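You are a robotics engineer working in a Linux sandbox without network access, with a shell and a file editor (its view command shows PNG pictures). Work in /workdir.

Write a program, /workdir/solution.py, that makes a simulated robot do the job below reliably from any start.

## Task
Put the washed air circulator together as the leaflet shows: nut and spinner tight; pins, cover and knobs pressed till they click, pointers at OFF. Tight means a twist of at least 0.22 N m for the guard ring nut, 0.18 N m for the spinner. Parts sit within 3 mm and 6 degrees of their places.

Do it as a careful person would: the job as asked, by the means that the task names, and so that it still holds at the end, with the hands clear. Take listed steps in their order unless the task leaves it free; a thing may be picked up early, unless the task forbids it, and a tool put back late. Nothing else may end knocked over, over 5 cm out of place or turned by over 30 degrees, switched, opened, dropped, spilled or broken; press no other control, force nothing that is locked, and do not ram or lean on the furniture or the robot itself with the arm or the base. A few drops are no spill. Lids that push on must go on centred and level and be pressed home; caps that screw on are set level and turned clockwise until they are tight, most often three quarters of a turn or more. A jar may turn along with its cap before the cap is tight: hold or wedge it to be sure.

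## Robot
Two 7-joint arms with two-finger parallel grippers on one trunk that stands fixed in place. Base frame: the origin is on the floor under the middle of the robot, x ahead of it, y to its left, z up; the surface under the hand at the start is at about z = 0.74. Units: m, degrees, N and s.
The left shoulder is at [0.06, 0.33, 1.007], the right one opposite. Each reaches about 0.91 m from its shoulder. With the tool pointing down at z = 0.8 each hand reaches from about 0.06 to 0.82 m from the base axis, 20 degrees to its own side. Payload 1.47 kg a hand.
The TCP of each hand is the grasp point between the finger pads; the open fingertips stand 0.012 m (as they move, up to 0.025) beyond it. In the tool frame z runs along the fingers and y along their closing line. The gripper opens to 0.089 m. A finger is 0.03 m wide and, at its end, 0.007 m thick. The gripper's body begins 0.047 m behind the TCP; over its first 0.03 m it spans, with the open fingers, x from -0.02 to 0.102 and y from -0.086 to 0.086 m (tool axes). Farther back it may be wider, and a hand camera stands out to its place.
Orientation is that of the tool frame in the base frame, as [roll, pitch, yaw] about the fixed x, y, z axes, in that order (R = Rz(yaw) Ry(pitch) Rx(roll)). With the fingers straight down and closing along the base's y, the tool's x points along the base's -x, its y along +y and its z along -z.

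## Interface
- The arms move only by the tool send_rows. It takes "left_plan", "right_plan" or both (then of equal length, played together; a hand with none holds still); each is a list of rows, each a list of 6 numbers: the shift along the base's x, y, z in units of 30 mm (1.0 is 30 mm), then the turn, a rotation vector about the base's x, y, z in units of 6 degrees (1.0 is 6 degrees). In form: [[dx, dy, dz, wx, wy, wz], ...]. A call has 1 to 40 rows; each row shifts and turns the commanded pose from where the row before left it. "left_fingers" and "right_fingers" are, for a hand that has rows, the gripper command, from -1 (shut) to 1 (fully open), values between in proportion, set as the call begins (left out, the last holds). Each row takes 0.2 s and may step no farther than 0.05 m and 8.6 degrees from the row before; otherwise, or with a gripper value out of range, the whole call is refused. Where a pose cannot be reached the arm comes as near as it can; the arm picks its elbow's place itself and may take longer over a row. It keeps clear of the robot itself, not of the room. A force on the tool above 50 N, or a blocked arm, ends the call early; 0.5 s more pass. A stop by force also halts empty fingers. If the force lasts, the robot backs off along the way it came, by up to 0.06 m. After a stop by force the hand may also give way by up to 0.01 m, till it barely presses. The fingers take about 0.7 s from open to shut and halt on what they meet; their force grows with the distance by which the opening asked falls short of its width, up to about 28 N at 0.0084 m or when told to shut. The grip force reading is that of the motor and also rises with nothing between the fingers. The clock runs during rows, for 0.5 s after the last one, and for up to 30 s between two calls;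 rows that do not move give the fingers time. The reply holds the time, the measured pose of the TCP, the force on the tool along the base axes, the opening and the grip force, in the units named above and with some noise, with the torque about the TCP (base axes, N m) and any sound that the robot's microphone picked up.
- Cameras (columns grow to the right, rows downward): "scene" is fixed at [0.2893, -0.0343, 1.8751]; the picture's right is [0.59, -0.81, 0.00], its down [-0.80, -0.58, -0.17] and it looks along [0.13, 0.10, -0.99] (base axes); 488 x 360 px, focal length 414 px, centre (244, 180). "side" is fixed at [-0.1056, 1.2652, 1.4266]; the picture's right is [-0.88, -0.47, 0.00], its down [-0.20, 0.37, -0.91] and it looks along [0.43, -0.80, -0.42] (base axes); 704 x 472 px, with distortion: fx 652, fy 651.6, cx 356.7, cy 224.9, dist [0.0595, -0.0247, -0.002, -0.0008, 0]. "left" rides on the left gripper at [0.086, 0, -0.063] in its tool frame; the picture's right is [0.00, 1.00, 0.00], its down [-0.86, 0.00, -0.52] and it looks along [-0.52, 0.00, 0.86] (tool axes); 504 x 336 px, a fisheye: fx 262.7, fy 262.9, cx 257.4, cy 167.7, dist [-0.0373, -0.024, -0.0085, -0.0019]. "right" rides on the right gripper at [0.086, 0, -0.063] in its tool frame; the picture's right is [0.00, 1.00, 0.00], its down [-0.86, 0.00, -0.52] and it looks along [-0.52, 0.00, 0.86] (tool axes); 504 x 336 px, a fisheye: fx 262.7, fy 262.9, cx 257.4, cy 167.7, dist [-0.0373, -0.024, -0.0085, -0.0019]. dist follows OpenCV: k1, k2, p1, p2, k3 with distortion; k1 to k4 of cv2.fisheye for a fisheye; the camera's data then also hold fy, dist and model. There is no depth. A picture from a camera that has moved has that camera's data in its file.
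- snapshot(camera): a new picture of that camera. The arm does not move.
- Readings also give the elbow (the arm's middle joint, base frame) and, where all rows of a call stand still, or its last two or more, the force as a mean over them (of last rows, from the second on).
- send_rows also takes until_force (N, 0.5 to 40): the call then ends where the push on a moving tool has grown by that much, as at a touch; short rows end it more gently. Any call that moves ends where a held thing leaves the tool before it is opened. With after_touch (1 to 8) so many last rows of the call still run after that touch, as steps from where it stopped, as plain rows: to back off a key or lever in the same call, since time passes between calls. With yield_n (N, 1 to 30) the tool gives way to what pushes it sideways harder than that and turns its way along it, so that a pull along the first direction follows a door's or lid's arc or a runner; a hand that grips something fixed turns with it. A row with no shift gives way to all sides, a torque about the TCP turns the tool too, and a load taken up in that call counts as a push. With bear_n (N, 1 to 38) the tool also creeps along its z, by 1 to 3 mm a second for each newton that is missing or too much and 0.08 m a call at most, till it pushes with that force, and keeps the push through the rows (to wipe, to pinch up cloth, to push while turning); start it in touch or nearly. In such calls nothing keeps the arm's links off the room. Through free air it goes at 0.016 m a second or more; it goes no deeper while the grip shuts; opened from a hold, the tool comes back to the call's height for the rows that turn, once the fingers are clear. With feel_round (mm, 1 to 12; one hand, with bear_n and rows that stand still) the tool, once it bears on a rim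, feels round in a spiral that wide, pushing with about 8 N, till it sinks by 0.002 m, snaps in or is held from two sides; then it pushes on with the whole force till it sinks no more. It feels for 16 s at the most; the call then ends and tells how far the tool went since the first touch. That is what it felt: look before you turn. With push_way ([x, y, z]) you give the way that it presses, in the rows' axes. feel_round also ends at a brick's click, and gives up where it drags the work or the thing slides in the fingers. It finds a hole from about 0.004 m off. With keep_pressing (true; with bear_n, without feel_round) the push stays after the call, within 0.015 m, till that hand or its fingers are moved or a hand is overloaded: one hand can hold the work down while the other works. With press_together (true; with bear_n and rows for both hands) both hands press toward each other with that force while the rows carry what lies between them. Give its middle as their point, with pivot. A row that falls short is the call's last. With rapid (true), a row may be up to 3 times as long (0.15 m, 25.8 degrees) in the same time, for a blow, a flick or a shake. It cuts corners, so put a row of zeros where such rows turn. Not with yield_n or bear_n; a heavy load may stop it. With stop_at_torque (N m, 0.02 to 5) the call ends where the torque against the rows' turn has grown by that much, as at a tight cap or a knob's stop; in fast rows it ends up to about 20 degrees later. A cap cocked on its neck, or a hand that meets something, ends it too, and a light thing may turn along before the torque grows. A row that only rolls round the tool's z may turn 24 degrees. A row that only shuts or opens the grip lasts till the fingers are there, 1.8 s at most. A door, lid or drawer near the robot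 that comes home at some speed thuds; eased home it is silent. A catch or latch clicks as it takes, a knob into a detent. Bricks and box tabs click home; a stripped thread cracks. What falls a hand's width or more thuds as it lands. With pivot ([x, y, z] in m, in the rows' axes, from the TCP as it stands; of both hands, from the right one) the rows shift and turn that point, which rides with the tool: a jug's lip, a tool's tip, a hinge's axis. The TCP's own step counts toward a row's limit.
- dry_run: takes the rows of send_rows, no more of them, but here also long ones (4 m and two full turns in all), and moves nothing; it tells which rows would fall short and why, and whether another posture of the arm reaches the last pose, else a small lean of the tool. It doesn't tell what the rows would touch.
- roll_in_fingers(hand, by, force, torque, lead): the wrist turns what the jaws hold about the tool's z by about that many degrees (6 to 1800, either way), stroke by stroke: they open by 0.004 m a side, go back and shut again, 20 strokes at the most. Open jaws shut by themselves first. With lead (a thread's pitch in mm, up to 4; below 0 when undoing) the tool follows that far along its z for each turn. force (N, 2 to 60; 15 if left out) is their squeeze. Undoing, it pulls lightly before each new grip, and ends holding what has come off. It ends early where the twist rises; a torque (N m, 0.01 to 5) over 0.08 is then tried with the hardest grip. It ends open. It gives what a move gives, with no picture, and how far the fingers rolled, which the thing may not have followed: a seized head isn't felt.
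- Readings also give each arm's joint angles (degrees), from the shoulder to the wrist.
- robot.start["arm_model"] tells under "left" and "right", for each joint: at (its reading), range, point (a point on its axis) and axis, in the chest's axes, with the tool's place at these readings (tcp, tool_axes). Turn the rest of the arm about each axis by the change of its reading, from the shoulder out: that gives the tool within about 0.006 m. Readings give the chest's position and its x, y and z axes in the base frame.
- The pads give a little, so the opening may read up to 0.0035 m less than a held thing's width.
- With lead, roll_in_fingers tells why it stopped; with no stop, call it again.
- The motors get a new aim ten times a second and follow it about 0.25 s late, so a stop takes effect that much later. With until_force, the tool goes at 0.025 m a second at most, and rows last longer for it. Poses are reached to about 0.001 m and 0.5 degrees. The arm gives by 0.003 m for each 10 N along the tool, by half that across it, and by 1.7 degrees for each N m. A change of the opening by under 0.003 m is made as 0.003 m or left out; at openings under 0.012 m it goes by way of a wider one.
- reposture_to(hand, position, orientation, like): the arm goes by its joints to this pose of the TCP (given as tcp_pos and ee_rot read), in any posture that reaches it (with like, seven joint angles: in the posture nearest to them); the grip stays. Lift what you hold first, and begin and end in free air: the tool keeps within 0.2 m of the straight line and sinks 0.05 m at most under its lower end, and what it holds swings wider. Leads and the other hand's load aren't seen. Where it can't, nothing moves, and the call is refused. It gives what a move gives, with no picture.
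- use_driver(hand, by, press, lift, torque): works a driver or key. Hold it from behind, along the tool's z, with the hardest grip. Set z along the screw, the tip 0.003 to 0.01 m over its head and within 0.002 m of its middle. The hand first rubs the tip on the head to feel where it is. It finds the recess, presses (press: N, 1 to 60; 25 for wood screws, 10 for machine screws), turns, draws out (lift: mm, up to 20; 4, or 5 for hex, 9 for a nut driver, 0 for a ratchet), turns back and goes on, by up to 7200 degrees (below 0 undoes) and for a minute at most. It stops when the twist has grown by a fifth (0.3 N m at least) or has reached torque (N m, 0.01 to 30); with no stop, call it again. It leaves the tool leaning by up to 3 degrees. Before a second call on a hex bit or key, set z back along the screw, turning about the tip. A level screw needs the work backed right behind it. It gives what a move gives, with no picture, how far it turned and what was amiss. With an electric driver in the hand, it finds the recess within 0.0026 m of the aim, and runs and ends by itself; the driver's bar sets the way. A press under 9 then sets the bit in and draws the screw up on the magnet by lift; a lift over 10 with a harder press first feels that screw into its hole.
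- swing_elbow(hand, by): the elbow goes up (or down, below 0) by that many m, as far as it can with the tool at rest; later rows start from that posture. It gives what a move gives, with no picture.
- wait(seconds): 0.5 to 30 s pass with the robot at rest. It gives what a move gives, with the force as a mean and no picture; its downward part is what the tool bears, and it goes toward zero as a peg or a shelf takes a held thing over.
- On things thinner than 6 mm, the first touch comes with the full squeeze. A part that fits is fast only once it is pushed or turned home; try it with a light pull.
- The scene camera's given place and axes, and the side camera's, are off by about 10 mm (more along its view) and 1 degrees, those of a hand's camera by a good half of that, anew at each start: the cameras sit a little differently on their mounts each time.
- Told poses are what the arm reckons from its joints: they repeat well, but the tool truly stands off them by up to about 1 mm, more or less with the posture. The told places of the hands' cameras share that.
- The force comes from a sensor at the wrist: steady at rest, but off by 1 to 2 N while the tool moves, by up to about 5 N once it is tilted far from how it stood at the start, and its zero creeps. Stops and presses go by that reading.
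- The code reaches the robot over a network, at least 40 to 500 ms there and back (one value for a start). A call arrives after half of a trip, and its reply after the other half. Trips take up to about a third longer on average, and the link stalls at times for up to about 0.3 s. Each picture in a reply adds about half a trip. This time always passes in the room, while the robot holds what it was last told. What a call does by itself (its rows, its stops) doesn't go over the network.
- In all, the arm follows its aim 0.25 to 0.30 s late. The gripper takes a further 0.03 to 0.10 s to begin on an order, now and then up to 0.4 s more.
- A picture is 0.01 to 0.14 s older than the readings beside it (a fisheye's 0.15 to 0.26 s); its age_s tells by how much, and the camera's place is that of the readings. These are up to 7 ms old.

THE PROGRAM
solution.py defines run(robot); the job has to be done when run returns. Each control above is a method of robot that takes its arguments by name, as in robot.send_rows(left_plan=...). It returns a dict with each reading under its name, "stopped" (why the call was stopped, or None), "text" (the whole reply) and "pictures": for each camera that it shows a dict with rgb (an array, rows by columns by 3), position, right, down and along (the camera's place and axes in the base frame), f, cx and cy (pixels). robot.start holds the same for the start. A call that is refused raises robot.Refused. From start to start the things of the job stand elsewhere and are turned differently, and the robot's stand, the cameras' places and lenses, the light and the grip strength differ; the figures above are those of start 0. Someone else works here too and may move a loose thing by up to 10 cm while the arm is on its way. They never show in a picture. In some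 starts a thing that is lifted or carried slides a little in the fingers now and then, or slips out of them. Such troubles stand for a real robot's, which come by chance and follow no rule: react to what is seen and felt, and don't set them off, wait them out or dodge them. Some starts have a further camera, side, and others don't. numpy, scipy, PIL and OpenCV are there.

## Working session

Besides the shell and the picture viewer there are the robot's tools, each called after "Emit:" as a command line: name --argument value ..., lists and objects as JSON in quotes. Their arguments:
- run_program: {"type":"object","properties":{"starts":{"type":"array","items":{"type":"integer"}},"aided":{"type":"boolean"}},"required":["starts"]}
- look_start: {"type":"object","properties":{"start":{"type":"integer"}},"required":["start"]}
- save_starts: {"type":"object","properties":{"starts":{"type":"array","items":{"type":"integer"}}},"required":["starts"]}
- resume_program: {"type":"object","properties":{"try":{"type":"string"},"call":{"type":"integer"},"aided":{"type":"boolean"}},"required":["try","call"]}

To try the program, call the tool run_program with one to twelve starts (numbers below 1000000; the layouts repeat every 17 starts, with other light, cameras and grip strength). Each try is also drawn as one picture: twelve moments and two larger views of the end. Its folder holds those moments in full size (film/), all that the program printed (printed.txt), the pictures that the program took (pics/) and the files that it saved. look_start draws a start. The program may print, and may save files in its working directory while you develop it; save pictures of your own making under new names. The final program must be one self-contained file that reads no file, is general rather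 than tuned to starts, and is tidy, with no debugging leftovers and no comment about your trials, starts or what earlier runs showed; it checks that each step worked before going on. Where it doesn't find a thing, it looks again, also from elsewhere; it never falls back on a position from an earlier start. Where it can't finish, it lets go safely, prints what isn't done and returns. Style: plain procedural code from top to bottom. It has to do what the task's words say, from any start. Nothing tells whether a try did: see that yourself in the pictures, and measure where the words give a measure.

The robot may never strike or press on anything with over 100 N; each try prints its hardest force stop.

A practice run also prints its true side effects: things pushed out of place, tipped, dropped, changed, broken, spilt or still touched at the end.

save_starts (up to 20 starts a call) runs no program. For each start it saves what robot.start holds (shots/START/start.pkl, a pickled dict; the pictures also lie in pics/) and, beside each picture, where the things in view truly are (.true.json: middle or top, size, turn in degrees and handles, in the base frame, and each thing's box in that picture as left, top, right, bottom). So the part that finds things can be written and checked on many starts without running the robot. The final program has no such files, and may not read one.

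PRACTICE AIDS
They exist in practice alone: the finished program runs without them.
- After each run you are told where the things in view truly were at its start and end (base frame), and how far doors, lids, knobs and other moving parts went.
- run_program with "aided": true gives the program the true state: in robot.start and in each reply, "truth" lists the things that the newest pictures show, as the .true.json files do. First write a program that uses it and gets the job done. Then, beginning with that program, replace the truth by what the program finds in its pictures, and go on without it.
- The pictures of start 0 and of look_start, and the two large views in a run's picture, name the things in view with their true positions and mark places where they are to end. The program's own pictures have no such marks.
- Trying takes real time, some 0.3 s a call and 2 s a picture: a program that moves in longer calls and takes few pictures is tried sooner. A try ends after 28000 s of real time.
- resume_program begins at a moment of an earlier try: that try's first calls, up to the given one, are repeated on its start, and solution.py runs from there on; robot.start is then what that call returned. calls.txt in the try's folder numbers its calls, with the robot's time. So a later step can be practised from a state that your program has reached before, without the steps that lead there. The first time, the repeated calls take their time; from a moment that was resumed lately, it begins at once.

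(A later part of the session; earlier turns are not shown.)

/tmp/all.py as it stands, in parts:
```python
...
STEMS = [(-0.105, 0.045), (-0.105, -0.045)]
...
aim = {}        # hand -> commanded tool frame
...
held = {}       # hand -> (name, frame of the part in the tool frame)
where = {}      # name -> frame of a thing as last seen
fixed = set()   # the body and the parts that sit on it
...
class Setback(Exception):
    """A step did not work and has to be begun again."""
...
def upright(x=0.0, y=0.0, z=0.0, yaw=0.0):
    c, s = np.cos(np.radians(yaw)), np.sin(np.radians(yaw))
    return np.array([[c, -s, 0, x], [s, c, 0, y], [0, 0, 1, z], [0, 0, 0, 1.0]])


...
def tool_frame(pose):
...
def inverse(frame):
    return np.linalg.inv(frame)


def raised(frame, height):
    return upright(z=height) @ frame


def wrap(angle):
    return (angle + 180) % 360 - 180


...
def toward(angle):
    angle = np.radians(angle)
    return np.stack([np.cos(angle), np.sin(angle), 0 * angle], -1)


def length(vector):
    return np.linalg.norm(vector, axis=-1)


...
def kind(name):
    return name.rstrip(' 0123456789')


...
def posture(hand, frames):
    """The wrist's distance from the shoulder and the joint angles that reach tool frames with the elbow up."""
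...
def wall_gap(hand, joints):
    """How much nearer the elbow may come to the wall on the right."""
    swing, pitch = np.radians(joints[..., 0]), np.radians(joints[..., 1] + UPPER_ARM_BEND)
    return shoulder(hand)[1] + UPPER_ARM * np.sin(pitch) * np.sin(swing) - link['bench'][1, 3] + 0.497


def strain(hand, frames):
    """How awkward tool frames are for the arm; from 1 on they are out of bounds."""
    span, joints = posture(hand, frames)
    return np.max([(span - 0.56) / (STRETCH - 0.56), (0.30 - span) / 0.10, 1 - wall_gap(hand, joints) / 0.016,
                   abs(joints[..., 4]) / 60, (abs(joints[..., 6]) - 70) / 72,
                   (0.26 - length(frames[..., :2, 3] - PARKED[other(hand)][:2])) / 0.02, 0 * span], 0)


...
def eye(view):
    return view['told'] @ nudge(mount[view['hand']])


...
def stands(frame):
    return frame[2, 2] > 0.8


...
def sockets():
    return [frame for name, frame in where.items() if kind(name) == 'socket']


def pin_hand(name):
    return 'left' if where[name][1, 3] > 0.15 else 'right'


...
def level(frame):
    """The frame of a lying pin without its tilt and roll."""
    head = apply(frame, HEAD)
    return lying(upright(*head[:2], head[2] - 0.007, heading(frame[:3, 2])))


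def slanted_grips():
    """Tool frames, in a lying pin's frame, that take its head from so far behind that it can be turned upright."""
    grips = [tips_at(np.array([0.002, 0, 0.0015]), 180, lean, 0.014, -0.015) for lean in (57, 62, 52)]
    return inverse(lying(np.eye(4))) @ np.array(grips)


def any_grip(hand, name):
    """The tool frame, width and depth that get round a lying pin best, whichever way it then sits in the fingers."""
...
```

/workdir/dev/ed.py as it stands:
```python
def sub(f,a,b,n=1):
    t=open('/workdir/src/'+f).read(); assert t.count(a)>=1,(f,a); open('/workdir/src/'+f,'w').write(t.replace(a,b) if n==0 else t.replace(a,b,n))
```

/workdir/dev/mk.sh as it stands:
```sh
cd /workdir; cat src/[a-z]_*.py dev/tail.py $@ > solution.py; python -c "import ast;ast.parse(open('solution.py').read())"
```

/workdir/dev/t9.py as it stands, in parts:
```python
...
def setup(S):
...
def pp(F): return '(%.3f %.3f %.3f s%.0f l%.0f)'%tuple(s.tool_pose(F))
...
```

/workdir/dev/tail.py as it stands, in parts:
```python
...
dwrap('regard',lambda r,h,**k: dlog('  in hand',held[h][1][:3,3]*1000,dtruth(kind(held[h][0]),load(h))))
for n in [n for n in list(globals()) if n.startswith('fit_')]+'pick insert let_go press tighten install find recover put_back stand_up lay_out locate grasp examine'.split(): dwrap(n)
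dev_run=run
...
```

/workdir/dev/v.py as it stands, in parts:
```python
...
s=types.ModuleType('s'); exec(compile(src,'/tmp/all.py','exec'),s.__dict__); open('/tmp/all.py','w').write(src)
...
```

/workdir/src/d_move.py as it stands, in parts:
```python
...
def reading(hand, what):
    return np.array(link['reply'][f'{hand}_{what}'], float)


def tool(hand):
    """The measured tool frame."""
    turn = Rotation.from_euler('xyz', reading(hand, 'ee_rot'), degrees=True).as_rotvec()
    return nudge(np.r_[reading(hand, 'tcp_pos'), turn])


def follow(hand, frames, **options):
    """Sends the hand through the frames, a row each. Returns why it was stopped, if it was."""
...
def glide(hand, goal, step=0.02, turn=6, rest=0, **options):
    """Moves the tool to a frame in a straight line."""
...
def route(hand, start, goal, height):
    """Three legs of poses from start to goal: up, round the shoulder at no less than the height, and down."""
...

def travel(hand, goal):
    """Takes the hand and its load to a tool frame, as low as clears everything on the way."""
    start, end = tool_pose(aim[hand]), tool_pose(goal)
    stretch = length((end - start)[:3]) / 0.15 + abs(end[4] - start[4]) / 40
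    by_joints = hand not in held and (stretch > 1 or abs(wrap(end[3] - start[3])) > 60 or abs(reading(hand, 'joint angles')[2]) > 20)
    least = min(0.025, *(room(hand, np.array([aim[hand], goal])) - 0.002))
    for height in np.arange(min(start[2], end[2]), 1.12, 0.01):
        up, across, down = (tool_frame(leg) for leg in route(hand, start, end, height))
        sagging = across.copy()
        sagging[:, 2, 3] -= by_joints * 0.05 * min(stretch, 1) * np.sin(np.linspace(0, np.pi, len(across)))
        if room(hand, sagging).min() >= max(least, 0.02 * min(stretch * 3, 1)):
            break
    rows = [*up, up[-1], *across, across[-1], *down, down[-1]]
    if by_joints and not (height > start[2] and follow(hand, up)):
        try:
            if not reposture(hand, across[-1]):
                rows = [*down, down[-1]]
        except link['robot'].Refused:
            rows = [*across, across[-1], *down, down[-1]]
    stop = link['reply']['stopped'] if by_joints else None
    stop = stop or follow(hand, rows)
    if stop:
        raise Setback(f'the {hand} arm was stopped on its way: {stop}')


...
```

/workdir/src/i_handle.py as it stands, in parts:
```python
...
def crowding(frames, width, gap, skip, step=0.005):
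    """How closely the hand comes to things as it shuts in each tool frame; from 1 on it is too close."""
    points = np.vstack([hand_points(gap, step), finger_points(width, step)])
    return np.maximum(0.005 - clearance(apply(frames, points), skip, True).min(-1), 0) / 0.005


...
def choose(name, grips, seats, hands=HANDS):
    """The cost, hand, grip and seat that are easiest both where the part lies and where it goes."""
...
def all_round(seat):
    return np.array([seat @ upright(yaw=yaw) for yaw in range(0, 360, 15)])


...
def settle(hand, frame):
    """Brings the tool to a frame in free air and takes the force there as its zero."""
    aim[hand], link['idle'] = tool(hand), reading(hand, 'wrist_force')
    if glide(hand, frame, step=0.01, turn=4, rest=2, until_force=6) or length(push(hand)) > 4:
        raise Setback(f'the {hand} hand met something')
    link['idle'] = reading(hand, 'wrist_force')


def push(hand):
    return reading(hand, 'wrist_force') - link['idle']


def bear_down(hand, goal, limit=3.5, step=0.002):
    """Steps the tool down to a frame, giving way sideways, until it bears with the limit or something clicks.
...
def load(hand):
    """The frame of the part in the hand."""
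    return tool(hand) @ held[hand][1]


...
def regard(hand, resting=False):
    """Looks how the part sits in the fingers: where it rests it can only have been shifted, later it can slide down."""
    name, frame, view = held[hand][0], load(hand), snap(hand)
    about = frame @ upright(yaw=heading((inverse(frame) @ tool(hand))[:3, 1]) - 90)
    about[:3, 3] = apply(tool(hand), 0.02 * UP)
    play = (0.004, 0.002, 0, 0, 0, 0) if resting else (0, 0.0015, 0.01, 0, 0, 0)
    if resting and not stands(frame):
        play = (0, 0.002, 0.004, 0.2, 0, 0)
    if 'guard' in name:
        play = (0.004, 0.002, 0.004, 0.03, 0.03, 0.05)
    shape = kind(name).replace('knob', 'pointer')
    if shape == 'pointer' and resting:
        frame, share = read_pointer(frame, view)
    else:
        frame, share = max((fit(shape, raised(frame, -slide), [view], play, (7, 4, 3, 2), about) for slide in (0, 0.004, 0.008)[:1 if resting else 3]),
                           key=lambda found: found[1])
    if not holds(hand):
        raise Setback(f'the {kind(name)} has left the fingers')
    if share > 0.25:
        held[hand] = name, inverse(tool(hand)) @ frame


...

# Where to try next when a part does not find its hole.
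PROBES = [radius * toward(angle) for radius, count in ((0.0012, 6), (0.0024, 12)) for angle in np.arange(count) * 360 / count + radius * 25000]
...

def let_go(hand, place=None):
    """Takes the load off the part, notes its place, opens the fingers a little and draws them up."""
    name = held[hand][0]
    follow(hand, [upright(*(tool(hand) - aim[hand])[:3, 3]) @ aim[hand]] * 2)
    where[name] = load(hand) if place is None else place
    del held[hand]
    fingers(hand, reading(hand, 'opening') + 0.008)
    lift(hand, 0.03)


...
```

```bash
cd /workdir/dev && cat > p.py <<'EOF'
from ed import sub
sub('d_move.py', '''def travel(hand, goal):''', '''def strays(hand, start, goal):
    """Whether the elbow, which wanders as rows roll the wrist, could meet the wall between two poses."""
    joints = posture(hand, tool_frame(np.vstack([start, *route(hand, start, goal, 0)])))[1]
    wander = 0.0007 * abs(joints[:, 6] - joints[0, 6]) + 0.0013 * abs(reading(hand, 'joint angles')[2])
    return (wander > np.maximum(wall_gap(hand, joints) - 0.002, 0.004)).any()


def travel(hand, goal):''')
sub('d_move.py', '''    by_joints = hand not in held and (stretch > 1 or abs(wrap(end[3] - start[3])) > 60 or abs(reading(hand, 'joint angles')[2]) > 20)
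''', '''    far = stretch > 1 or abs(wrap(end[3] - start[3])) > 60 or abs(reading(hand, 'joint angles')[2]) > 20
    by_joints = (far and hand not in held) or strays(hand, start, end)
''')
sub('i_handle.py', '''    if share > 0.25:
        held[hand]''', '''    sight = (frame - eye(view))[:3, 3]
    slid = (load(hand) - frame)[2, 3] * length(sight[:2]) / length(sight) > 0.0005
    if share > 0.25 and (resting or slid or 'guard' in name):
        held[hand]''')
t=open('/workdir/src/i_handle.py').read()
a=t.index('# Where to try next'); b=t.index('def let_go')
t=t[:a]+'''def caught(hand):
    """Whether the held part, eased off what it rests on, is stopped both ways sideways, as in a hole."""
    middle, forces = raised(tool(hand), 0.001), []
    for way in (-1, 1, 0):
        follow(hand, [middle @ upright(y=0.0018 * way)] * 3)
        forces.append(push(hand) @ middle[:3, 1])
    return forces[0] - forces[1] > 3.5


# Where to try next when a part does not find its hole.
PROBES = [radius * toward(angle) for radius, count in ((0, 1), (0.0012, 6), (0.0024, 12))
          for angle in np.arange(count) * 360 / count + radius * 25000]


def insert(hand, seat, depth, slack=0.002):
    """Lets the held part down onto a seat that it enters by `depth`, trying round about if it catches."""
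    name = held[hand][0]
    travel(hand, raised(seat, depth + 0.012) @ inverse(held[hand][1]))
    regard(hand)
    settle(hand, raised(seat, depth + 0.004) @ inverse(held[hand][1]))
    for number, probe in enumerate(PROBES):
        goal = upright(*probe[:2], -0.002) @ seat @ inverse(held[hand][1])
        if number:
            clear = tool(hand)[2, 3] + 0.001
            if follow(hand, [raised(aim[hand], clear - aim[hand][2, 3])] * 2) or glide(hand, raised(goal, clear - goal[2, 3]), rest=1):
                break
        bear_down(hand, goal, step=0.003 if number else 0.002)
        if 'guard' in name if number else (load(hand) - seat)[2, 3] > slack:
            regard(hand)
        proud = (load(hand) - seat)[2, 3]
        if proud <= slack:
            return
        if number in (0, 6, 18) and proud < 0.009 and 'guard' not in name and caught(hand):
            bear_down(hand, raised(tool(hand), -0.003))
            held[hand] = name, inverse(tool(hand)) @ raised(load(hand), (seat - load(hand))[2, 3])
            return
    raise Setback(f'the {kind(name)} did not go into its place')


'''+t[b:]
open('/workdir/src/i_handle.py','w').write(t)
EOF
python p.py && sed -i "s/pick insert let_go/pick insert caught let_go/" tail.py && cat > t28.py <<'EOF'
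# any_grip / lay_out planning on all layouts (truth poses)
from t9 import *
for S in map(int,sys.argv[1:]):
    setup(S); print('layout',S); B=s.where['body']
    for n,z in (('rear guard',.1),('nut',.103),('impeller',.124),('spinner',.15),('front guard',.136)): s.where[n]=B@s.upright(z=z); s.fixed.add(n)
    for i in (1,2): s.where[f'knob {i}']=B@s.upright(*s.STEMS[i-1],0.026)
    for n in s.PINS:
        if s.stands(s.where[n]): print('  ',n,'stands'); continue
        t=time.time(); h=s.pin_hand(n)
        fr,w,d=s.any_grip(h,n)
        m=s.where[n]; s.where[n]=s.level(m); seats=np.vstack([s.all_round(s.raised(f,0.010)) for f in s.sockets()])
        c=s.choose(n,s.slanted_grips(),seats,['right'])[0]; s.where[n]=m
        print('  ',n,h,'direct %.1f'%c,'tilt %.2f'%m[2,2],pp(fr),'w %.4f d %.4f'%(w,d),'crowd %.2f'%s.crowding(fr,w,w+0.004,[n],0.003),'strain %.2f'%s.strain(h,fr),'%.1fs'%(time.time()-t))
EOF
python t28.py $(seq 0 16)
```

```text
layout 0
   pin 1 right direct 17.3 tilt -0.22 (0.288 -0.147 0.771 s-59 l0) w 0.0273 d 0.0055 crowd 0.73 strain 0.84 3.9s
   pin 2 right direct 18.8 tilt -0.02 (0.322 -0.235 0.770 s-93 l0) w 0.0273 d 0.0055 crowd 0.46 strain 0.97 3.6s
   pin 3 right direct 40.0 tilt -0.02 (0.343 -0.277 0.771 s-55 l0) w 0.0140 d 0.0055 crowd 0.00 strain 0.88 3.5s
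layout 1
   pin 1 stands
   pin 2 right direct 17.9 tilt -0.02 (0.449 -0.286 0.778 s-30 l0) w 0.0140 d -0.0015 crowd 0.93 strain 0.01 3.6s
   pin 3 right direct 40.0 tilt -0.02 (0.502 -0.330 0.771 s-71 l0) w 0.0140 d 0.0055 crowd 0.00 strain 0.03 3.5s
layout 2
   pin 1 right direct 6.9 tilt -0.02 (0.444 -0.198 0.778 s-3 l0) w 0.0140 d -0.0015 crowd 0.93 strain 0.02 3.6s
   pin 2 right direct 18.2 tilt -0.02 (0.474 -0.295 0.771 s63 l0) w 0.0269 d 0.0055 crowd 0.62 strain 0.02 3.5s
   pin 3 right direct 40.0 tilt -0.02 (0.511 -0.319 0.771 s73 l0) w 0.0140 d 0.0055 crowd 0.00 strain 0.03 3.3s
layout 3
   pin 1 right direct 17.6 tilt -0.02 (0.549 -0.159 0.775 s-2 l8) w 0.0275 d 0.0030 crowd 0.65 strain 0.10 3.5s
   pin 2 stands
   pin 3 right direct 12.2 tilt -0.02 (0.546 -0.288 0.778 s92 l0) w 0.0140 d -0.0015 crowd 0.93 strain 0.24 3.6s
layout 4
   pin 1 right direct 6.7 tilt -0.02 (0.509 -0.194 0.771 s-34 l0) w 0.0140 d 0.0055 crowd 0.00 strain 0.00 3.7s
   pin 2 right direct 6.9 tilt -0.02 (0.511 -0.257 0.771 s-41 l0) w 0.0149 d 0.0055 crowd 0.22 strain 0.01 3.7s
   pin 3 right direct 40.0 tilt -0.44 (0.522 -0.384 0.769 s77 l0) w 0.0140 d 0.0055 crowd 0.16 strain 0.19 3.2s
layout 5
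   pin 1 right direct 2.2 tilt -0.02 (0.566 -0.155 0.771 s26 l0) w 0.0262 d 0.0055 crowd 0.00 strain 0.01 2.4s
   pin 2 right direct 18.0 tilt -0.02 (0.521 -0.241 0.771 s84 l0) w 0.0255 d 0.0055 crowd 0.66 strain 0.03 2.3s
   pin 3 right direct 14.8 tilt -0.02 (0.550 -0.281 0.773 s-75 l0) w 0.0262 d 0.0030 crowd 0.10 strain 0.15 2.5s
layout 6
   pin 1 right direct 14.2 tilt -0.02 (0.544 -0.126 0.771 s54 l0) w 0.0262 d 0.0055 crowd 0.00 strain 0.02 2.6s
   pin 2 right direct 6.5 tilt -0.02 (0.548 -0.205 0.771 s-75 l0) w 0.0140 d 0.0055 crowd 0.08 strain 0.28 2.3s
   pin 3 right direct 8.4 tilt -0.02 (0.529 -0.331 0.767 s-6 l0) w 0.0140 d 0.0055 crowd 0.00 strain 0.12 2.3s
layout 7
   pin 1 right direct 19.3 tilt -0.02 (0.439 -0.223 0.778 s25 l1) w 0.0270 d -0.0015 crowd 0.89 strain 0.01 3.0s
   pin 2 right direct 18.0 tilt -0.02 (0.439 -0.270 0.778 s16 l0) w 0.0261 d -0.0015 crowd 0.92 strain 0.02 3.3s
   pin 3 right direct 8.4 tilt -0.02 (0.506 -0.291 0.771 s9 l0) w 0.0140 d 0.0055 crowd 0.00 strain 0.02 2.7s
layout 8
   pin 1 right direct 13.6 tilt -0.26 (0.292 -0.122 0.772 s88 l0) w 0.0276 d 0.0055 crowd 0.00 strain 0.64 3.7s
   pin 2 right direct 40.0 tilt -0.02 (0.353 -0.209 0.771 s-25 l0) w 0.0262 d 0.0055 crowd 0.20 strain 0.58 3.8s
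   pin 3 right direct 13.8 tilt -0.02 (0.326 -0.289 0.774 s96 l21) w 0.0262 d 0.0055 crowd 0.05 strain 0.86 2.4s
layout 9
   pin 1 stands
   pin 2 right direct 18.7 tilt -0.02 (0.558 -0.252 0.778 s-42 l0) w 0.0268 d -0.0015 crowd 1.17 strain 0.00 3.3s
   pin 3 right direct 40.0 tilt -0.02 (0.522 -0.366 0.767 s41 l0) w 0.0140 d 0.0055 crowd 0.00 strain 0.01 2.5s
layout 10
   pin 1 right direct 23.2 tilt -0.02 (0.431 -0.170 0.773 s-28 l0) w 0.0270 d 0.0030 crowd 0.67 strain 0.00 2.3s
   pin 2 right direct 7.3 tilt -0.02 (0.457 -0.209 0.771 s-22 l0) w 0.0140 d 0.0055 crowd 0.00 strain 0.00 2.1s
   pin 3 right direct 14.9 tilt -0.02 (0.387 -0.329 0.767 s-93 l0) w 0.0262 d 0.0055 crowd 0.00 strain 0.49 2.5s
layout 11
   pin 1 right direct 1.7 tilt -0.02 (0.546 -0.197 0.771 s21 l0) w 0.0140 d 0.0055 crowd 0.00 strain 0.00 2.7s
   pin 2 right direct 6.8 tilt -0.02 (0.556 -0.290 0.771 s10 l0) w 0.0262 d 0.0055 crowd 0.00 strain 0.01 2.1s
   pin 3 right direct 18.2 tilt -0.02 (0.502 -0.329 0.778 s28 l0) w 0.0140 d -0.0015 crowd 0.93 strain 0.02 2.1s
layout 12
   pin 1 stands
   pin 2 right direct 17.6 tilt -0.02 (0.512 -0.258 0.773 s-13 l0) w 0.0262 d 0.0030 crowd 0.61 strain 0.02 3.0s
   pin 3 right direct 7.6 tilt -0.02 (0.513 -0.385 0.767 s75 l0) w 0.0262 d 0.0055 crowd 0.00 strain 0.15 3.6s
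layout 13
   pin 1 stands
   pin 2 right direct 10.2 tilt -0.02 (0.549 -0.205 0.771 s6 l0) w 0.0140 d 0.0055 crowd 0.14 strain 0.01 3.4s
   pin 3 right direct 8.7 tilt -0.02 (0.550 -0.270 0.771 s-15 l0) w 0.0140 d 0.0055 crowd 0.00 strain 0.02 3.2s
layout 14
   pin 1 right direct 7.7 tilt -0.02 (0.609 -0.223 0.771 s-41 l0) w 0.0140 d 0.0055 crowd 0.24 strain 0.02 3.2s
   pin 2 right direct 12.7 tilt -0.02 (0.611 -0.272 0.771 s-62 l0) w 0.0140 d 0.0055 crowd 0.02 strain 0.01 3.5s
   pin 3 right direct 14.1 tilt -0.02 (0.590 -0.291 0.778 s22 l0) w 0.0261 d -0.0015 crowd 0.81 strain 0.00 3.3s
layout 15
   pin 1 stands
   pin 2 right direct 15.6 tilt -0.26 (0.486 -0.266 0.779 s-3 l0) w 0.0140 d -0.0015 crowd 0.64 strain 0.01 3.3s
   pin 3 right direct 19.1 tilt -0.02 (0.499 -0.310 0.775 s11 l34) w 0.0277 d 0.0055 crowd 0.61 strain 0.48 3.2s
layout 16
   pin 1 right direct 1.9 tilt -0.02 (0.574 -0.116 0.771 s104 l0) w 0.0140 d 0.0055 crowd 0.00 strain 0.15 3.0s
   pin 2 stands
   pin 3 right direct 34.5 tilt -0.02 (0.608 -0.336 0.767 s-23 l0) w 0.0140 d 0.0055 crowd 0.00 strain 0.02 2.7s
```

```bash
cd /workdir && sh dev/mk.sh && python -m pyflakes solution.py 2>/dev/null | head
```

```text
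(no output)
```

Emit:
run_program --starts '[0,1,7,9,10,15]' --aided true

```text
start 0: the program ran to its end; ended at 1284 s after 646 calls; force stops 0; side effects: none; picture: runs/023_start0/film.png
truly, at the start (base frame, m): fan body middle [0.445, 0.14, 0.82], turned -90.0 degrees; rear guard middle [0.477, 0.487, 0.764], turned -90.0 degrees; fan impeller middle [0.369, 0.341, 0.757], turned -90.0 degrees; front guard middle [0.483, -0.203, 0.771], turned -90.0 degrees; guard ring nut middle [0.545, -0.03, 0.751], turned -90.0 degrees; spinner middle [0.463, -0.045, 0.753], turned -95.0 degrees; centre cover middle [0.398, -0.03, 0.753], turned -90.0 degrees; locking pin middle [0.293, -0.158, 0.753], turned 59.0 degrees; locking pin middle [0.322, -0.234, 0.751], turned -13.0 degrees; locking pin middle [0.342, -0.276, 0.751], turned -55.0 degrees; control knob middle [0.346, 0.0, 0.752], turned -90.0 degrees; control knob middle [0.312, -0.109, 0.752], turned -136.0 degrees; guard tray middle [0.44, -0.145, 0.75], turned -90.0 degrees; fan leaflet middle [0.705, -0.01, 0.873], turned -90.0 degrees; blade tray middle [0.44, 0.425, 0.746], turned -90.0 degrees
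truly, at the end (base frame, m): fan body middle [0.443, 0.14, 0.82], turned -90.0 degrees; rear guard middle [0.473, 0.139, 0.86], turned -91.0 degrees; fan impeller middle [0.468, 0.137, 0.877], turned 179.0 degrees; front guard middle [0.46, 0.139, 0.903], turned -90.0 degrees; guard ring nut middle [0.468, 0.14, 0.85], turned -124.0 degrees; spinner middle [0.468, 0.14, 0.899], turned -131.0 degrees; centre cover middle [0.398, -0.03, 0.753], turned -90.0 degrees; locking pin middle [0.293, -0.158, 0.753], turned 59.0 degrees; locking pin middle [0.323, -0.232, 0.751], turned 70.0 degrees; locking pin middle [0.319, -0.165, 0.76], turned 20.0 degrees; control knob middle [0.363, 0.095, 0.775], turned -90.0 degrees; control knob middle [0.363, 0.185, 0.775], turned -91.0 degrees; blade tray middle [0.44, 0.425, 0.746], turned -90.0 degrees; guard tray middle [0.44, -0.145, 0.75], turned -90.0 degrees; fan leaflet middle [0.705, -0.01, 0.873], turned -90.0 degrees
truly, parts that move: socket bar switch turns from -6 (shut) to 6 (open) degrees: -6 at the start, -6 to -6 on the way, -6 at the end
Setback: the right arm was stopped on its way: stopped (right hand): the arm was blocked; the commanded pose is now the measured one
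Setback: the right arm was stopped on its way: stopped (right hand): the arm was blocked; the commanded pose is now the measured one
Setback: the right arm was stopped on its way: stopped (right hand): the arm was blocked; the commanded pose is now the measured one
Setback: the right arm was stopped on its way: stopped (right hand): the arm was blocked; the commanded pose is now the measured one
Setback: the right arm was stopped on its way: stopped (right hand): the arm was blocked; the commanded pose is now the measured one
Setback: the right arm was stopped on its way: stopped (right hand): the arm was blocked; the commanded pose is now the measured one
Setback: the right arm was stopped on its way: stopped (right hand): the arm was blocked (forearm on something outside); the commanded pose is now the measured one
Not done: pin 1, pin 2, pin 3, cover

start 1: the program ran to its end; ended at 2353 s after 1369 calls; force stops 0; side effects: none; picture: runs/023_start1/film.png
truly, at the start (base frame, m): fan body middle [0.595, 0.09, 0.82], turned -90.0 degrees; rear guard middle [0.612, 0.436, 0.764], turned -90.0 degrees; fan impeller middle [0.505, 0.29, 0.757], turned -90.0 degrees; front guard middle [0.633, -0.253, 0.771], turned -90.0 degrees; guard ring nut middle [0.695, -0.08, 0.751], turned -90.0 degrees; spinner middle [0.607, -0.1, 0.753], turned 174.0 degrees; centre cover middle [0.538, -0.058, 0.753], turned -173.0 degrees; locking pin middle [0.47, -0.215, 0.76], turned -90.0 degrees; locking pin middle [0.451, -0.287, 0.751], turned -30.0 degrees; locking pin middle [0.501, -0.327, 0.751], turned -71.0 degrees; control knob middle [0.438, 0.007, 0.748], turned -78.0 degrees; control knob middle [0.477, -0.145, 0.752], turned -90.0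 degrees; guard tray middle [0.59, -0.195, 0.75], turned -90.0 degrees; blade tray middle [0.575, 0.374, 0.746], turned -90.0 degrees
truly, at the end (base frame, m): fan body middle [0.595, 0.09, 0.82], turned -90.0 degrees; rear guard middle [0.624, 0.089, 0.86], turned -90.0 degrees; fan impeller middle [0.622, 0.087, 0.877], turned -150.0 degrees; front guard middle [0.611, 0.09, 0.903], turned -90.0 degrees; guard ring nut middle [0.62, 0.09, 0.85], turned -108.0 degrees; spinner middle [0.62, 0.09, 0.899], turned 153.0 degrees; centre cover middle [0.535, -0.059, 0.753], turned -173.0 degrees; locking pin middle [0.522, 0.09, 0.886], turned -120.0 degrees; locking pin middle [0.67, 0.174, 0.885], turned -19.0 degrees; locking pin middle [0.669, 0.004, 0.886], turned -36.0 degrees; control knob middle [0.515, 0.135, 0.775], turned -91.0 degrees; control knob middle [0.515, 0.045, 0.775], turned -89.0 degrees; guard tray middle [0.588, -0.196, 0.75], turned -90.0 degrees; blade tray middle [0.575, 0.374, 0.746], turned -90.0 degrees
truly, parts that move: socket bar switch turns from -6 (shut) to 6 (open) degrees: -6 at the start, -6 to -6 on the way, -6 at the end
Setback: the pin does not come to lie in the open
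Setback: the fingers did not close on the pin
Setback: the fingers did not close on the pin
Setback: the fingers did not close on the pin
Setback: the fingers did not close on the pin
Setback: the fingers met something beside the pin
Setback: the fingers did not close on the pin
Setback: the front guard is not where it was
Setback: the front guard is not where it was
Setback: the front guard is not where it was
Setback: the front guard is not where it was
Setback: the front guard is not where it was
Setback: the front guard is not where it was
Setback: the front guard is not where it was
Not done: cover

start 7: the program ran to its end; ended at 1494 s after 932 calls; force stops 0; side effects: none; picture: runs/023_start7/film.png
truly, at the start (base frame, m): fan body middle [0.588, 0.091, 0.82], turned -90.0 degrees; rear guard middle [0.627, 0.437, 0.764], turned -90.0 degrees; fan impeller middle [0.519, 0.291, 0.757], turned -90.0 degrees; front guard middle [0.624, -0.252, 0.771], turned -90.0 degrees; guard ring nut middle [0.687, -0.079, 0.751], turned -90.0 degrees; spinner middle [0.612, -0.079, 0.753], turned -90.0 degrees; centre cover middle [0.523, -0.098, 0.753], turned -103.0 degrees; locking pin middle [0.442, -0.223, 0.751], turned 81.0 degrees; locking pin middle [0.444, -0.268, 0.751], turned 106.0 degrees; locking pin middle [0.49, -0.294, 0.751], turned 9.0 degrees; control knob middle [0.459, -0.061, 0.752], turned -163.0 degrees; control knob middle [0.469, -0.143, 0.752], turned -90.0 degrees; guard tray middle [0.581, -0.193, 0.75], turned -90.0 degrees
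truly, at the end (base frame, m): fan body middle [0.592, 0.077, 0.82], turned -95.0 degrees; rear guard middle [0.621, 0.074, 0.86], turned -94.0 degrees; fan impeller middle [0.618, 0.072, 0.877], turned -155.0 degrees; front guard middle [0.607, 0.075, 0.903], turned -94.0 degrees; guard ring nut middle [0.616, 0.075, 0.85], turned -114.0 degrees; spinner middle [0.616, 0.075, 0.899], turned -84.0 degrees; centre cover middle [0.523, -0.098, 0.753], turned -103.0 degrees; locking pin middle [0.659, -0.015, 0.886], turned 111.0 degrees; locking pin middle [0.444, -0.268, 0.751], turned 174.0 degrees; locking pin middle [0.519, 0.082, 0.886], turned 90.0 degrees; control knob middle [0.516, 0.128, 0.775], turned -97.0 degrees; control knob middle [0.508, 0.038, 0.775], turned -96.0 degrees; guard tray middle [0.581, -0.194, 0.75], turned -90.0 degrees; blade tray middle [0.59, 0.375, 0.746], turned -90.0 degrees
truly, parts that move: socket bar switch turns from -6 (shut) to 6 (open) degrees: -6 at the start, -6 to -6 on the way, -6 at the end
Setback: the left hand was stopped: stopped in row 2 (left hand): the arm was blocked; the commanded pose is now the measured one
Setback: the left hand was stopped: stopped in row 2 (left hand): the arm was blocked; the commanded pose is now the measured one
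Setback: the left hand was stopped: stopped in row 2 (left hand): the arm was blocked; the commanded pose is now the measured one
Setback: the left hand was stopped as it rose: stopped in row 6 (left hand): the held thing left the tool; the commanded pose is now the measured one
Setback: the pin did not click
Setback: the pin did not click
Setback: the pin did not click
Not done: pin 2, pin 3, cover

start 9: the program ran to its end; ended at 1971 s after 1279 calls; force stops 0; side effects: none; picture: runs/023_start9/film.png
truly, at the start (base frame, m): fan body middle [0.695, 0.09, 0.82], turned -90.0 degrees; rear guard middle [0.727, 0.437, 0.764], turned -90.0 degrees; fan impeller middle [0.619, 0.291, 0.757], turned -90.0 degrees; front guard middle [0.733, -0.253, 0.771], turned -90.0 degrees; guard ring nut middle [0.795, -0.08, 0.751], turned -90.0 degrees; spinner middle [0.72, -0.08, 0.753], turned -90.0 degrees; centre cover middle [0.652, -0.116, 0.753], turned -135.0 degrees; locking pin middle [0.57, -0.215, 0.76], turned -90.0 degrees; locking pin middle [0.552, -0.247, 0.751], turned 42.0 degrees; locking pin middle [0.528, -0.361, 0.747], turned -139.0 degrees; control knob middle [0.577, -0.08, 0.752], turned -90.0 degrees; control knob middle [0.577, -0.145, 0.752], turned -90.0 degrees; guard tray middle [0.69, -0.195, 0.75], turned -90.0 degrees
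truly, at the end (base frame, m): fan body middle [0.692, 0.087, 0.82], turned -91.0 degrees; rear guard middle [0.721, 0.087, 0.86], turned -91.0 degrees; fan impeller middle [0.72, 0.087, 0.877], turned -101.0 degrees; front guard middle [0.708, 0.088, 0.903], turned -91.0 degrees; guard ring nut middle [0.717, 0.087, 0.85], turned 156.0 degrees; spinner middle [0.717, 0.087, 0.899], turned -81.0 degrees; centre cover middle [0.55, -0.132, 0.754], turned -134.0 degrees; locking pin middle [0.619, 0.09, 0.886], turned -91.0 degrees; locking pin middle [0.14, -0.156, 0.053], turned -33.0 degrees; locking pin middle [0.764, 0.001, 0.886], turned -33.0 degrees; control knob middle [0.613, 0.134, 0.775], turned -92.0 degrees; control knob middle [0.611, 0.044, 0.775], turned -91.0 degrees; guard tray middle [0.686, -0.189, 0.75], turned -91.0 degrees; blade tray middle [0.69, 0.375, 0.746], turned -90.0 degrees
Setback: the spinner did not go into its place
Setback: the right arm was stopped on its way: stopped (right hand): the held thing left the tool; the commanded pose is now the measured one
Setback: the pin is not to be seen
Setback: the pin is not to be seen
Setback: the pin is not to be seen
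Setback: the pin is not to be seen
Setback: the pin is not to be seen
Setback: the pin is not to be seen
Not done: pin 3, cover

start 10: the program ran to its end; ended at 1977 s after 1109 calls; force stops 1, the hardest at 50 N; side effects: none; picture: runs/023_start10/film.png
truly, at the start (base frame, m): fan body middle [0.545, 0.14, 0.82], turned -90.0 degrees; rear guard middle [0.577, 0.487, 0.764], turned -90.0 degrees; fan impeller middle [0.469, 0.341, 0.757], turned -90.0 degrees; front guard middle [0.583, -0.203, 0.771], turned -90.0 degrees; guard ring nut middle [0.645, -0.03, 0.751], turned -90.0 degrees; spinner middle [0.586, -0.073, 0.753], turned -111.0 degrees; centre cover middle [0.518, -0.054, 0.753], turned 60.0 degrees; locking pin middle [0.437, -0.173, 0.751], turned -125.0 degrees; locking pin middle [0.451, -0.206, 0.751], turned -22.0 degrees; locking pin middle [0.387, -0.328, 0.747], turned -3.0 degrees; control knob middle [0.427, -0.03, 0.752], turned -90.0 degrees; control knob middle [0.439, -0.116, 0.752], turned -148.0 degrees; guard tray middle [0.54, -0.145, 0.75], turned -90.0 degrees; fan leaflet middle [0.805, -0.01, 0.873], turned -90.0 degrees; blade tray middle [0.54, 0.425, 0.746], turned -90.0 degrees
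truly, at the end (base frame, m): fan body middle [0.545, 0.141, 0.82], turned -90.0 degrees; rear guard middle [0.574, 0.142, 0.86], turned -87.0 degrees; fan impeller middle [0.573, 0.141, 0.877], turned -105.0 degrees; front guard middle [0.561, 0.142, 0.903], turned -86.0 degrees; guard ring nut middle [0.57, 0.141, 0.85], turned -78.0 degrees; spinner middle [0.57, 0.141, 0.899], turned -114.0 degrees; centre cover middle [0.518, -0.054, 0.753], turned 59.0 degrees; locking pin middle [0.439, -0.174, 0.751], turned -39.0 degrees; locking pin middle [0.472, 0.137, 0.886], turned 30.0 degrees; locking pin middle [0.428, -0.149, 0.751], turned 70.0 degrees; control knob middle [0.465, 0.186, 0.775], turned -90.0 degrees; control knob middle [0.465, 0.096, 0.775], turned -90.0 degrees; guard tray middle [0.54, -0.145, 0.75], turned -90.0 degrees; blade tray middle [0.54, 0.425, 0.746], turned -90.0 degrees
truly, parts that move: socket bar switch turns from -6 (shut) to 6 (open) degrees: -6 at the start, -6 to -6 on the way, -6 at the end
Setback: the right arm was stopped on its way: stopped in row 15 (right hand): the arm was blocked; the commanded pose is now the measured one
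Setback: the right arm was stopped on its way: stopped in row 15 (right hand): the arm was blocked; the commanded pose is now the measured one
Setback: the right arm was stopped on its way: stopped in row 13 (right hand): the arm was blocked (forearm on something outside); the commanded pose is now the measured one
Setback: the left hand was stopped: stopped in row 2 (left hand): the force on the tool passed its limit at 50 N (the readings are from after the stop); the commanded pose is now the measured one
Setback: the pin did not click
Setback: the pin did not click
Setback: the pin did not click
Not done: pin 2, pin 3, cover

start 15: the program ran to its end; ended at 1530 s after 895 calls; force stops 0; side effects: none; picture: runs/023_start15/film.png
truly, at the start (base frame, m): fan body middle [0.645, 0.09, 0.82], turned -90.0 degrees; rear guard middle [0.677, 0.437, 0.764], turned -90.0 degrees; fan impeller middle [0.569, 0.291, 0.757], turned -90.0 degrees; front guard middle [0.683, -0.253, 0.771], turned -90.0 degrees; guard ring nut middle [0.745, -0.08, 0.751], turned -90.0 degrees; spinner middle [0.682, -0.103, 0.753], turned -122.0 degrees; centre cover middle [0.598, -0.08, 0.753], turned -90.0 degrees; locking pin middle [0.52, -0.215, 0.76], turned -90.0 degrees; locking pin middle [0.491, -0.266, 0.754], turned -3.0 degrees; locking pin middle [0.501, -0.31, 0.751], turned 76.0 degrees; control knob middle [0.546, -0.086, 0.752], turned 6.0 degrees; control knob middle [0.55, -0.144, 0.752], turned 149.0 degrees; guard tray middle [0.64, -0.195, 0.75], turned -90.0 degrees; blade tray middle [0.64, 0.375, 0.746], turned -90.0 degrees
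truly, at the end (base frame, m): fan body middle [0.645, 0.09, 0.82], turned -90.0 degrees; rear guard middle [0.674, 0.09, 0.86], turned -89.0 degrees; fan impeller middle [0.673, 0.09, 0.877], turned -105.0 degrees; front guard middle [0.661, 0.09, 0.903], turned -89.0 degrees; guard ring nut middle [0.67, 0.09, 0.85], turned -93.0 degrees; spinner middle [0.67, 0.09, 0.899], turned -112.0 degrees; centre cover middle [0.601, -0.079, 0.753], turned -90.0 degrees; locking pin middle [0.572, 0.089, 0.885], turned -59.0 degrees; locking pin middle [0.498, -0.258, 0.754], turned 74.0 degrees; locking pin middle [0.509, -0.325, 0.751], turned -14.0 degrees; control knob middle [0.565, 0.135, 0.775], turned -90.0 degrees; control knob middle [0.565, 0.045, 0.775], turned -90.0 degrees; guard tray middle [0.645, -0.192, 0.75], turned -90.0 degrees; blade tray middle [0.64, 0.375, 0.746], turned -90.0 degrees
truly, parts that move: socket bar switch turns from -6 (shut) to 6 (open) degrees: -6 at the start, -6 to -6 on the way, -6 at the end
Setback: the fingers did not close on the pin
Setback: the fingers did not close on the pin
Setback: the fingers did not close on the pin
Setback: the fingers did not close on the pin
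Setback: the fingers did not close on the pin
Setback: the fingers did not close on the pin
Setback: the fingers did not close on the pin
Not done: pin 2, pin 3, cover
```

```bash
cd /workdir && awk '/> fit_pin/{f=1} f{print; n++} n>75{exit}' runs/023_start0/log.txt | cut -c1-200
```

```text
1124.5 #553  > fit_pin pin 1
1124.5 #553   > find pin 1
1124.5 #553    > survey right 0
1127.9 #554     . repo r 0  (0.4072 -0.0240 0.9756 s41 l17) F [-0.2, -0.7, 1.1] Tz 0.05 o 0.0888 q3 1 q7 -0 ey -0.338  
1129.2 #555     . send r 2  (0.4059 -0.0231 0.9560 s41 l17) F [-0.5, -0.4, 1.0] Tz 0.03 o 0.0888 q3 1 q7 -0 ey -0.333  
1132.1 #557     . repo r 0  (0.4358 -0.2072 0.9520 s18 l9) F [-0.1, -0.1, 0.9] Tz 0.04 o 0.0888 q3 0 q7 0 ey -0.345  
1134.3 #558     . send r 2  (0.4355 -0.2102 0.9520 s18 l9) F [-0.3, -0.3, 0.7] Tz 0.04 o 0.0888 q3 -0 q7 -0 ey -0.346  
1134.3 #559     fit tray moved [-0.7 -0.1  0. ] share 0.91 err [-0.3 -0.1  0. ] true [0.44, -0.145, 0.75] yaw -90.0/-90 tilt 0/0
1134.3 #559      seen cover(-69,-170) pin 1(-156,-371) pin 2(-128,-404) pin 3(-188,-298)
1134.3 #559   > study_pins pin 1
1138.8 #560    . repo r 0  (0.3582 -0.2675 0.9261 s50 l12) F [-0.4, -0.2, 0.8] Tz 0.02 o 0.0888 q3 -1 q7 -48 ey -0.351  
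1140.1 #561    . send r 2  (0.3594 -0.2664 0.9271 s50 l12) F [-0.4, -0.4, 0.8] Tz 0.03 o 0.0888 q3 -1 q7 -48 ey -0.351  
1143.0 #563    . repo r 0  (0.3516 -0.2799 0.8888 s2 l12) F [-0.3, -0.5, 1.0] Tz 0.04 o 0.0888 q3 -0 q7 11 ey -0.357  
1144.3 #564    . send r 2  (0.3517 -0.2799 0.8889 s2 l12) F [-0.3, -0.5, 0.9] Tz 0.04 o 0.0888 q3 -0 q7 11 ey -0.357  
1147.4 #566    . send r 8  (0.3547 -0.2795 0.8329 s10 l-4) F [-0.23, -0.13, 0.1] Tz 0.04 o 0.0888 q3 -4 q7 1 ey -0.342  
1147.4 #567      pin 1 err [ 0.1 -0.6 -0.5] true [0.344, -0.274, 0.751] yaw 29.0/-58 tilt 91/93
1147.4 #567      pin 2 err [ 0.2  0.1 -0.7] true [0.323, -0.232, 0.751] yaw 70.0/-16 tilt 91/88
1147.4 #567      pin 3 err [-2.2 -2.4 -2. ] true [0.293, -0.158, 0.753] yaw 59.0/-14 tilt 103/90
1147.4 #567   > stand_up pin 1
1147.4 #567    choose pin 1 cost 40.00
1147.4 #567    > lay_out pin 1
1147.4 #567     > any_grip right pin 1
1147.4 #567       grip (0.3459 -0.2775 0.7699 s122 l0) (0.014, np.float64(0.0055)) crowd 0.08464796480596083 strain 0.8521195625356603
1156.3 #568     . send r 1 {'right_fingers': -0.5945945945945945} (0.3547 -0.2795 0.8329 s10 l-4) F [-0.17, -0.16, 0.44] Tz 0.03 o 0.0175 q3 -4 q7 1 ey -0.342  
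1159.6 #569     . repo r 0  (0.3460 -0.2775 0.8200 s122 l0) F [-0.1, -0.4, 0.6] Tz 0.02 o 0.0175 q3 -2 q7 -111 ey -0.341  
1160.9 #570     . send r 2  (0.3455 -0.2781 0.8097 s122 l0) F [-0.3, -0.2, 0.8] Tz 0.02 o 0.0175 q3 -2 q7 -111 ey -0.339  
1160.9 #570     > grasp right pin 1 0.014 0.0083 0.002
1162.9 #571      . send r 4 {'until_force': 6} (0.3457 -0.2771 0.7919 s122 l-0) F [-0.28, -0.21, 0.62] Tz 0.04 o 0.0175 q3 -1 q7 -110 ey -0.334  
1164.2 #572      . send r 2  (0.3457 -0.2771 0.7900 s122 l-0) F [-0.2, 0.1, 0.6] Tz 0.04 o 0.0175 q3 -1 q7 -110 ey -0.334  
1165.5 #573      . send r 2  (0.3460 -0.2769 0.7877 s122 l-0) F [-0.3, 0.1, 0.8] Tz 0.02 o 0.0175 q3 -1 q7 -110 ey -0.333  
1166.9 #574      . send r 2  (0.3467 -0.2776 0.7857 s122 l-0) F [-0.4, -0.1, 1.1] Tz 0.04 o 0.0175 q3 -2 q7 -110 ey -0.333  
1168.2 #575      . send r 2  (0.3460 -0.2771 0.7837 s122 l-0) F [0.0, -0.1, 0.8] Tz 0.03 o 0.0175 q3 -1 q7 -110 ey -0.332  
1169.5 #576      . send r 2  (0.3451 -0.2778 0.7817 s122 l-0) F [-0.2, 0.0, 0.8] Tz 0.04 o 0.0175 q3 -2 q7 -110 ey -0.332  
1170.7 #577      . send r 2  (0.3459 -0.2769 0.7798 s122 l-0) F [-0.4, -0.1, 0.5] Tz 0.03 o 0.0175 q3 -1 q7 -110 ey -0.331  
1172.1 #578      . send r 2  (0.3466 -0.2777 0.7777 s122 l-0) F [-0.3, -0.2, 0.6] Tz 0.03 o 0.0175 q3 -2 q7 -110 ey -0.331  
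1173.4 #579      . send r 2  (0.3452 -0.2776 0.7756 s122 l-0) F [-0.1, -0.1, 0.4] Tz 0.03 o 0.0175 q3 -2 q7 -110 ey -0.330  
1174.7 #580      . send r 2  (0.3461 -0.2770 0.7739 s122 l-0) F [-0.3, -0.3, 0.8] Tz 0.02 o 0.0175 q3 -1 q7 -110 ey -0.330  
1175.9 #581      . send r 2  (0.3465 -0.2777 0.7718 s122 l-0) F [-0.4, -0.4, 0.7] Tz 0.02 o 0.0175 q3 -2 q7 -110 ey -0.329  
1177.3 #582      . send r 2  (0.3453 -0.2776 0.7704 s122 l-0) F [-0.5, -0.1, 0.5] Tz 0.02 o 0.0175 q3 -2 q7 -110 ey -0.329  
1178.5 #583      . send r 2  (0.3460 -0.2770 0.7694 s122 l-0) F [-0.3, -0.1, 0.7] Tz 0.04 o 0.0175 q3 -1 q7 -110 ey -0.328  
1180.0 #584      . send r 1 {'right_fingers': -1.0} (0.3460 -0.2771 0.7694 s122 l-0) F [-0.32, -0.11, 0.62] Tz 0.03 o 0.014 q3 -1 q7 -110 ey -0.328  
1182.1 #585     . send r 6  (0.3462 -0.2776 0.7996 s122 l-0) F [-0.2, -0.1, 0.5] Tz 0.03 o 0.014 q3 -2 q7 -110 ey -0.336  
1187.1 #586     . send r 20  (0.5128 -0.0730 0.7956 s29 l-0) F [-0.4, -0.3, 0.6] Tz 0.04 o 0.014 q3 4 q7 2 ey -0.255  
1189.0 #587     . send r 4 {'until_force': 6} (0.5128 -0.0737 0.7827 s29 l0) F [-0.39, 0.01, 0.66] Tz 0.03 o 0.014 q3 4 q7 2 ey -0.252  
1190.4 #588     . send r 2  (0.5130 -0.0737 0.7807 s29 l0) F [-0.2, -0.3, 0.6] Tz 0.03 o 0.014 q3 4 q7 2 ey -0.251  
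1191.7 #589     . send r 2  (0.5121 -0.0741 0.7787 s29 l0) F [-0.3, -0.3, 0.6] Tz 0.03 o 0.014 q3 4 q7 2 ey -0.251  
1193.0 #590     . send r 2  (0.5124 -0.0735 0.7775 s29 l0) F [-0.5, -0.2, 0.7] Tz 0.02 o 0.014 q3 4 q7 2 ey -0.251  
1194.4 #591     . send r 2  (0.5123 -0.0734 0.7751 s30 l0) F [-0.4, -0.2, 0.7] Tz 0.03 o 0.014 q3 4 q7 2 ey -0.250  
1195.7 #592     . send r 2  (0.5124 -0.0736 0.7732 s29 l0) F [-0.3, -0.1, 0.8] Tz 0.03 o 0.014 q3 4 q7 2 ey -0.250  
1197.0 #593     . send r 2  (0.5125 -0.0734 0.7711 s29 l0) F [-0.4, -0.3, 0.8] Tz 0.03 o 0.014 q3 4 q7 2 ey -0.249  
1198.4 #594     . send r 2  (0.5131 -0.0742 0.7696 s29 l0) F [-0.7, -0.2, 1.8] Tz 0.02 o 0.014 q3 4 q7 2 ey -0.249  
1199.7 #595     . send r 2  (0.5131 -0.0741 0.7696 s29 l0) F [-1.1, -1.7, 5.1] Tz 0.03 o 0.014 q3 4 q7 3 ey -0.249  
1199.7 #595     > let_go right
1201.0 #596      . send r 2  (0.5131 -0.0741 0.7696 s29 l0) F [-0.3, -0.2, 1.1] Tz 0.03 o 0.014 q3 4 q7 2 ey -0.249  
1202.2 #597      . send r 1 {'right_fingers': -0.5045045045045046} (0.5131 -0.0741 0.7695 s29 l0) F [-0.41, -0.26, 0.83] Tz 0.02 o 0.022 q3 4 q7 2 ey -0.249  
1204.4 #598      . send r 6  (0.5136 -0.0737 0.8001 s29 l0) F [-0.3, -0.2, 0.9] Tz 0.04 o 0.0224 q3 4 q7 2 ey -0.256  
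1204.4 #598    > study_pins pin 1
1208.0 #599     . send r 13  (0.5002 -0.1020 0.8287 s69 l22) F [-0.33, -0.53, 1.04] Tz 0.04 o 0.022 q3 26 q7 -72 ey -0.309  
1209.7 #600     . send r 1 {'right_fingers': 1.0} (0.5003 -0.1020 0.8286 s69 l22) F [-0.28, -0.49, 1.06] Tz 0.02 o 0.0888 q3 26 q7 -72 ey -0.309  
1214.3 #602     . repo r 0  (0.4807 -0.0698 0.8277 s-10 l22) F [-0.4, -0.6, 1.4] Tz 0.07 o 0.0888 q3 -2 q7 79 ey -0.269  
1215.7 #603     . send r 2  (0.4820 -0.0699 0.8290 s-10 l22) F [-0.5, -0.6, 1.5] Tz 0.08 o 0.0888 q3 -2 q7 78 ey -0.270  
1219.6 #605     . send r 12  (0.4850 -0.0897 0.8290 s29 l22) F [-0.32, -0.62, 1.35] Tz 0.05 o 0.0888 q3 14 q7 8 ey -0.296  
1219.6 #606       pin 1 err [-0.6 -0.2  0.6] true [0.516, -0.072, 0.751] yaw -65.0/-150 tilt 91/90
1219.6 #606       pin 2 err [ 0.2  0.1 -0.7] true [0.323, -0.232, 0.751] yaw 70.0/-16 tilt 91/88
1219.6 #606       pin 3 err [-2.2 -2.4 -2. ] true [0.293, -0.158, 0.753] yaw 59.0/-14 tilt 103/90
1219.6 #606    choose pin 1 cost 0.94 right (0.4988 -0.0818 0.7735 s30 l52) (0.3386 -0.1539 0.7867 s30 l-38)
1219.6 #606    > pick right pin 1
1223.3 #607     . send r 1 {'right_fingers': -0.5045045045045046} (0.4850 -0.0897 0.8290 s29 l22) F [-0.37, -0.57, 1.27] Tz 0.05 o 0.022 q3 14 q7 8 ey -0.296  
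1226.3 #608     . send r 10  (0.4995 -0.0817 0.8195 s30 l52) F [-0.66, -1.56, 2.29] Tz 0.15 o 0.022 q3 -26 q7 16 ey -0.204  
1226.3 #609     fit pin 1 moved [-0.1 -0.4  0. ] share 0.95 err [-0.7 -0.5  0.6] true [0.516, -0.072, 0.751] yaw -65.0/-150 tilt 91/90
1226.3 #609     > grasp right pin 1 0.014
1229.2 #610      . send r 5 {'until_force': 6} (0.4986 -0.0821 0.7949 s30 l52) F [-0.78, -1.68, 2.14] Tz 0.17 o 0.022 q3 -25 q7 16 ey -0.185  
1230.5 #611      . send r 2  (0.4986 -0.0820 0.7909 s30 l52) F [-0.9, -1.4, 2.0] Tz 0.15 o 0.022 q3 -24 q7 16 ey -0.182  
1231.8 #612      . send r 2  (0.4987 -0.0821 0.7874 s30 l52) F [-0.7, -1.6, 2.0] Tz 0.18 o 0.022 q3 -24 q7 16 ey -0.180  
1233.1 #613      . send r 2  (0.4984 -0.0818 0.7829 s30 l52) F [-0.6, -1.8, 2.1] Tz 0.2 o 0.022 q3 -24 q7 16 ey -0.177  
1234.4 #614      . send r 2  (0.4984 -0.0819 0.7787 s30 l52) F [-0.8, -1.5, 2.1] Tz 0.16 o 0.022 q3 -24 q7 17 ey -0.174  
```

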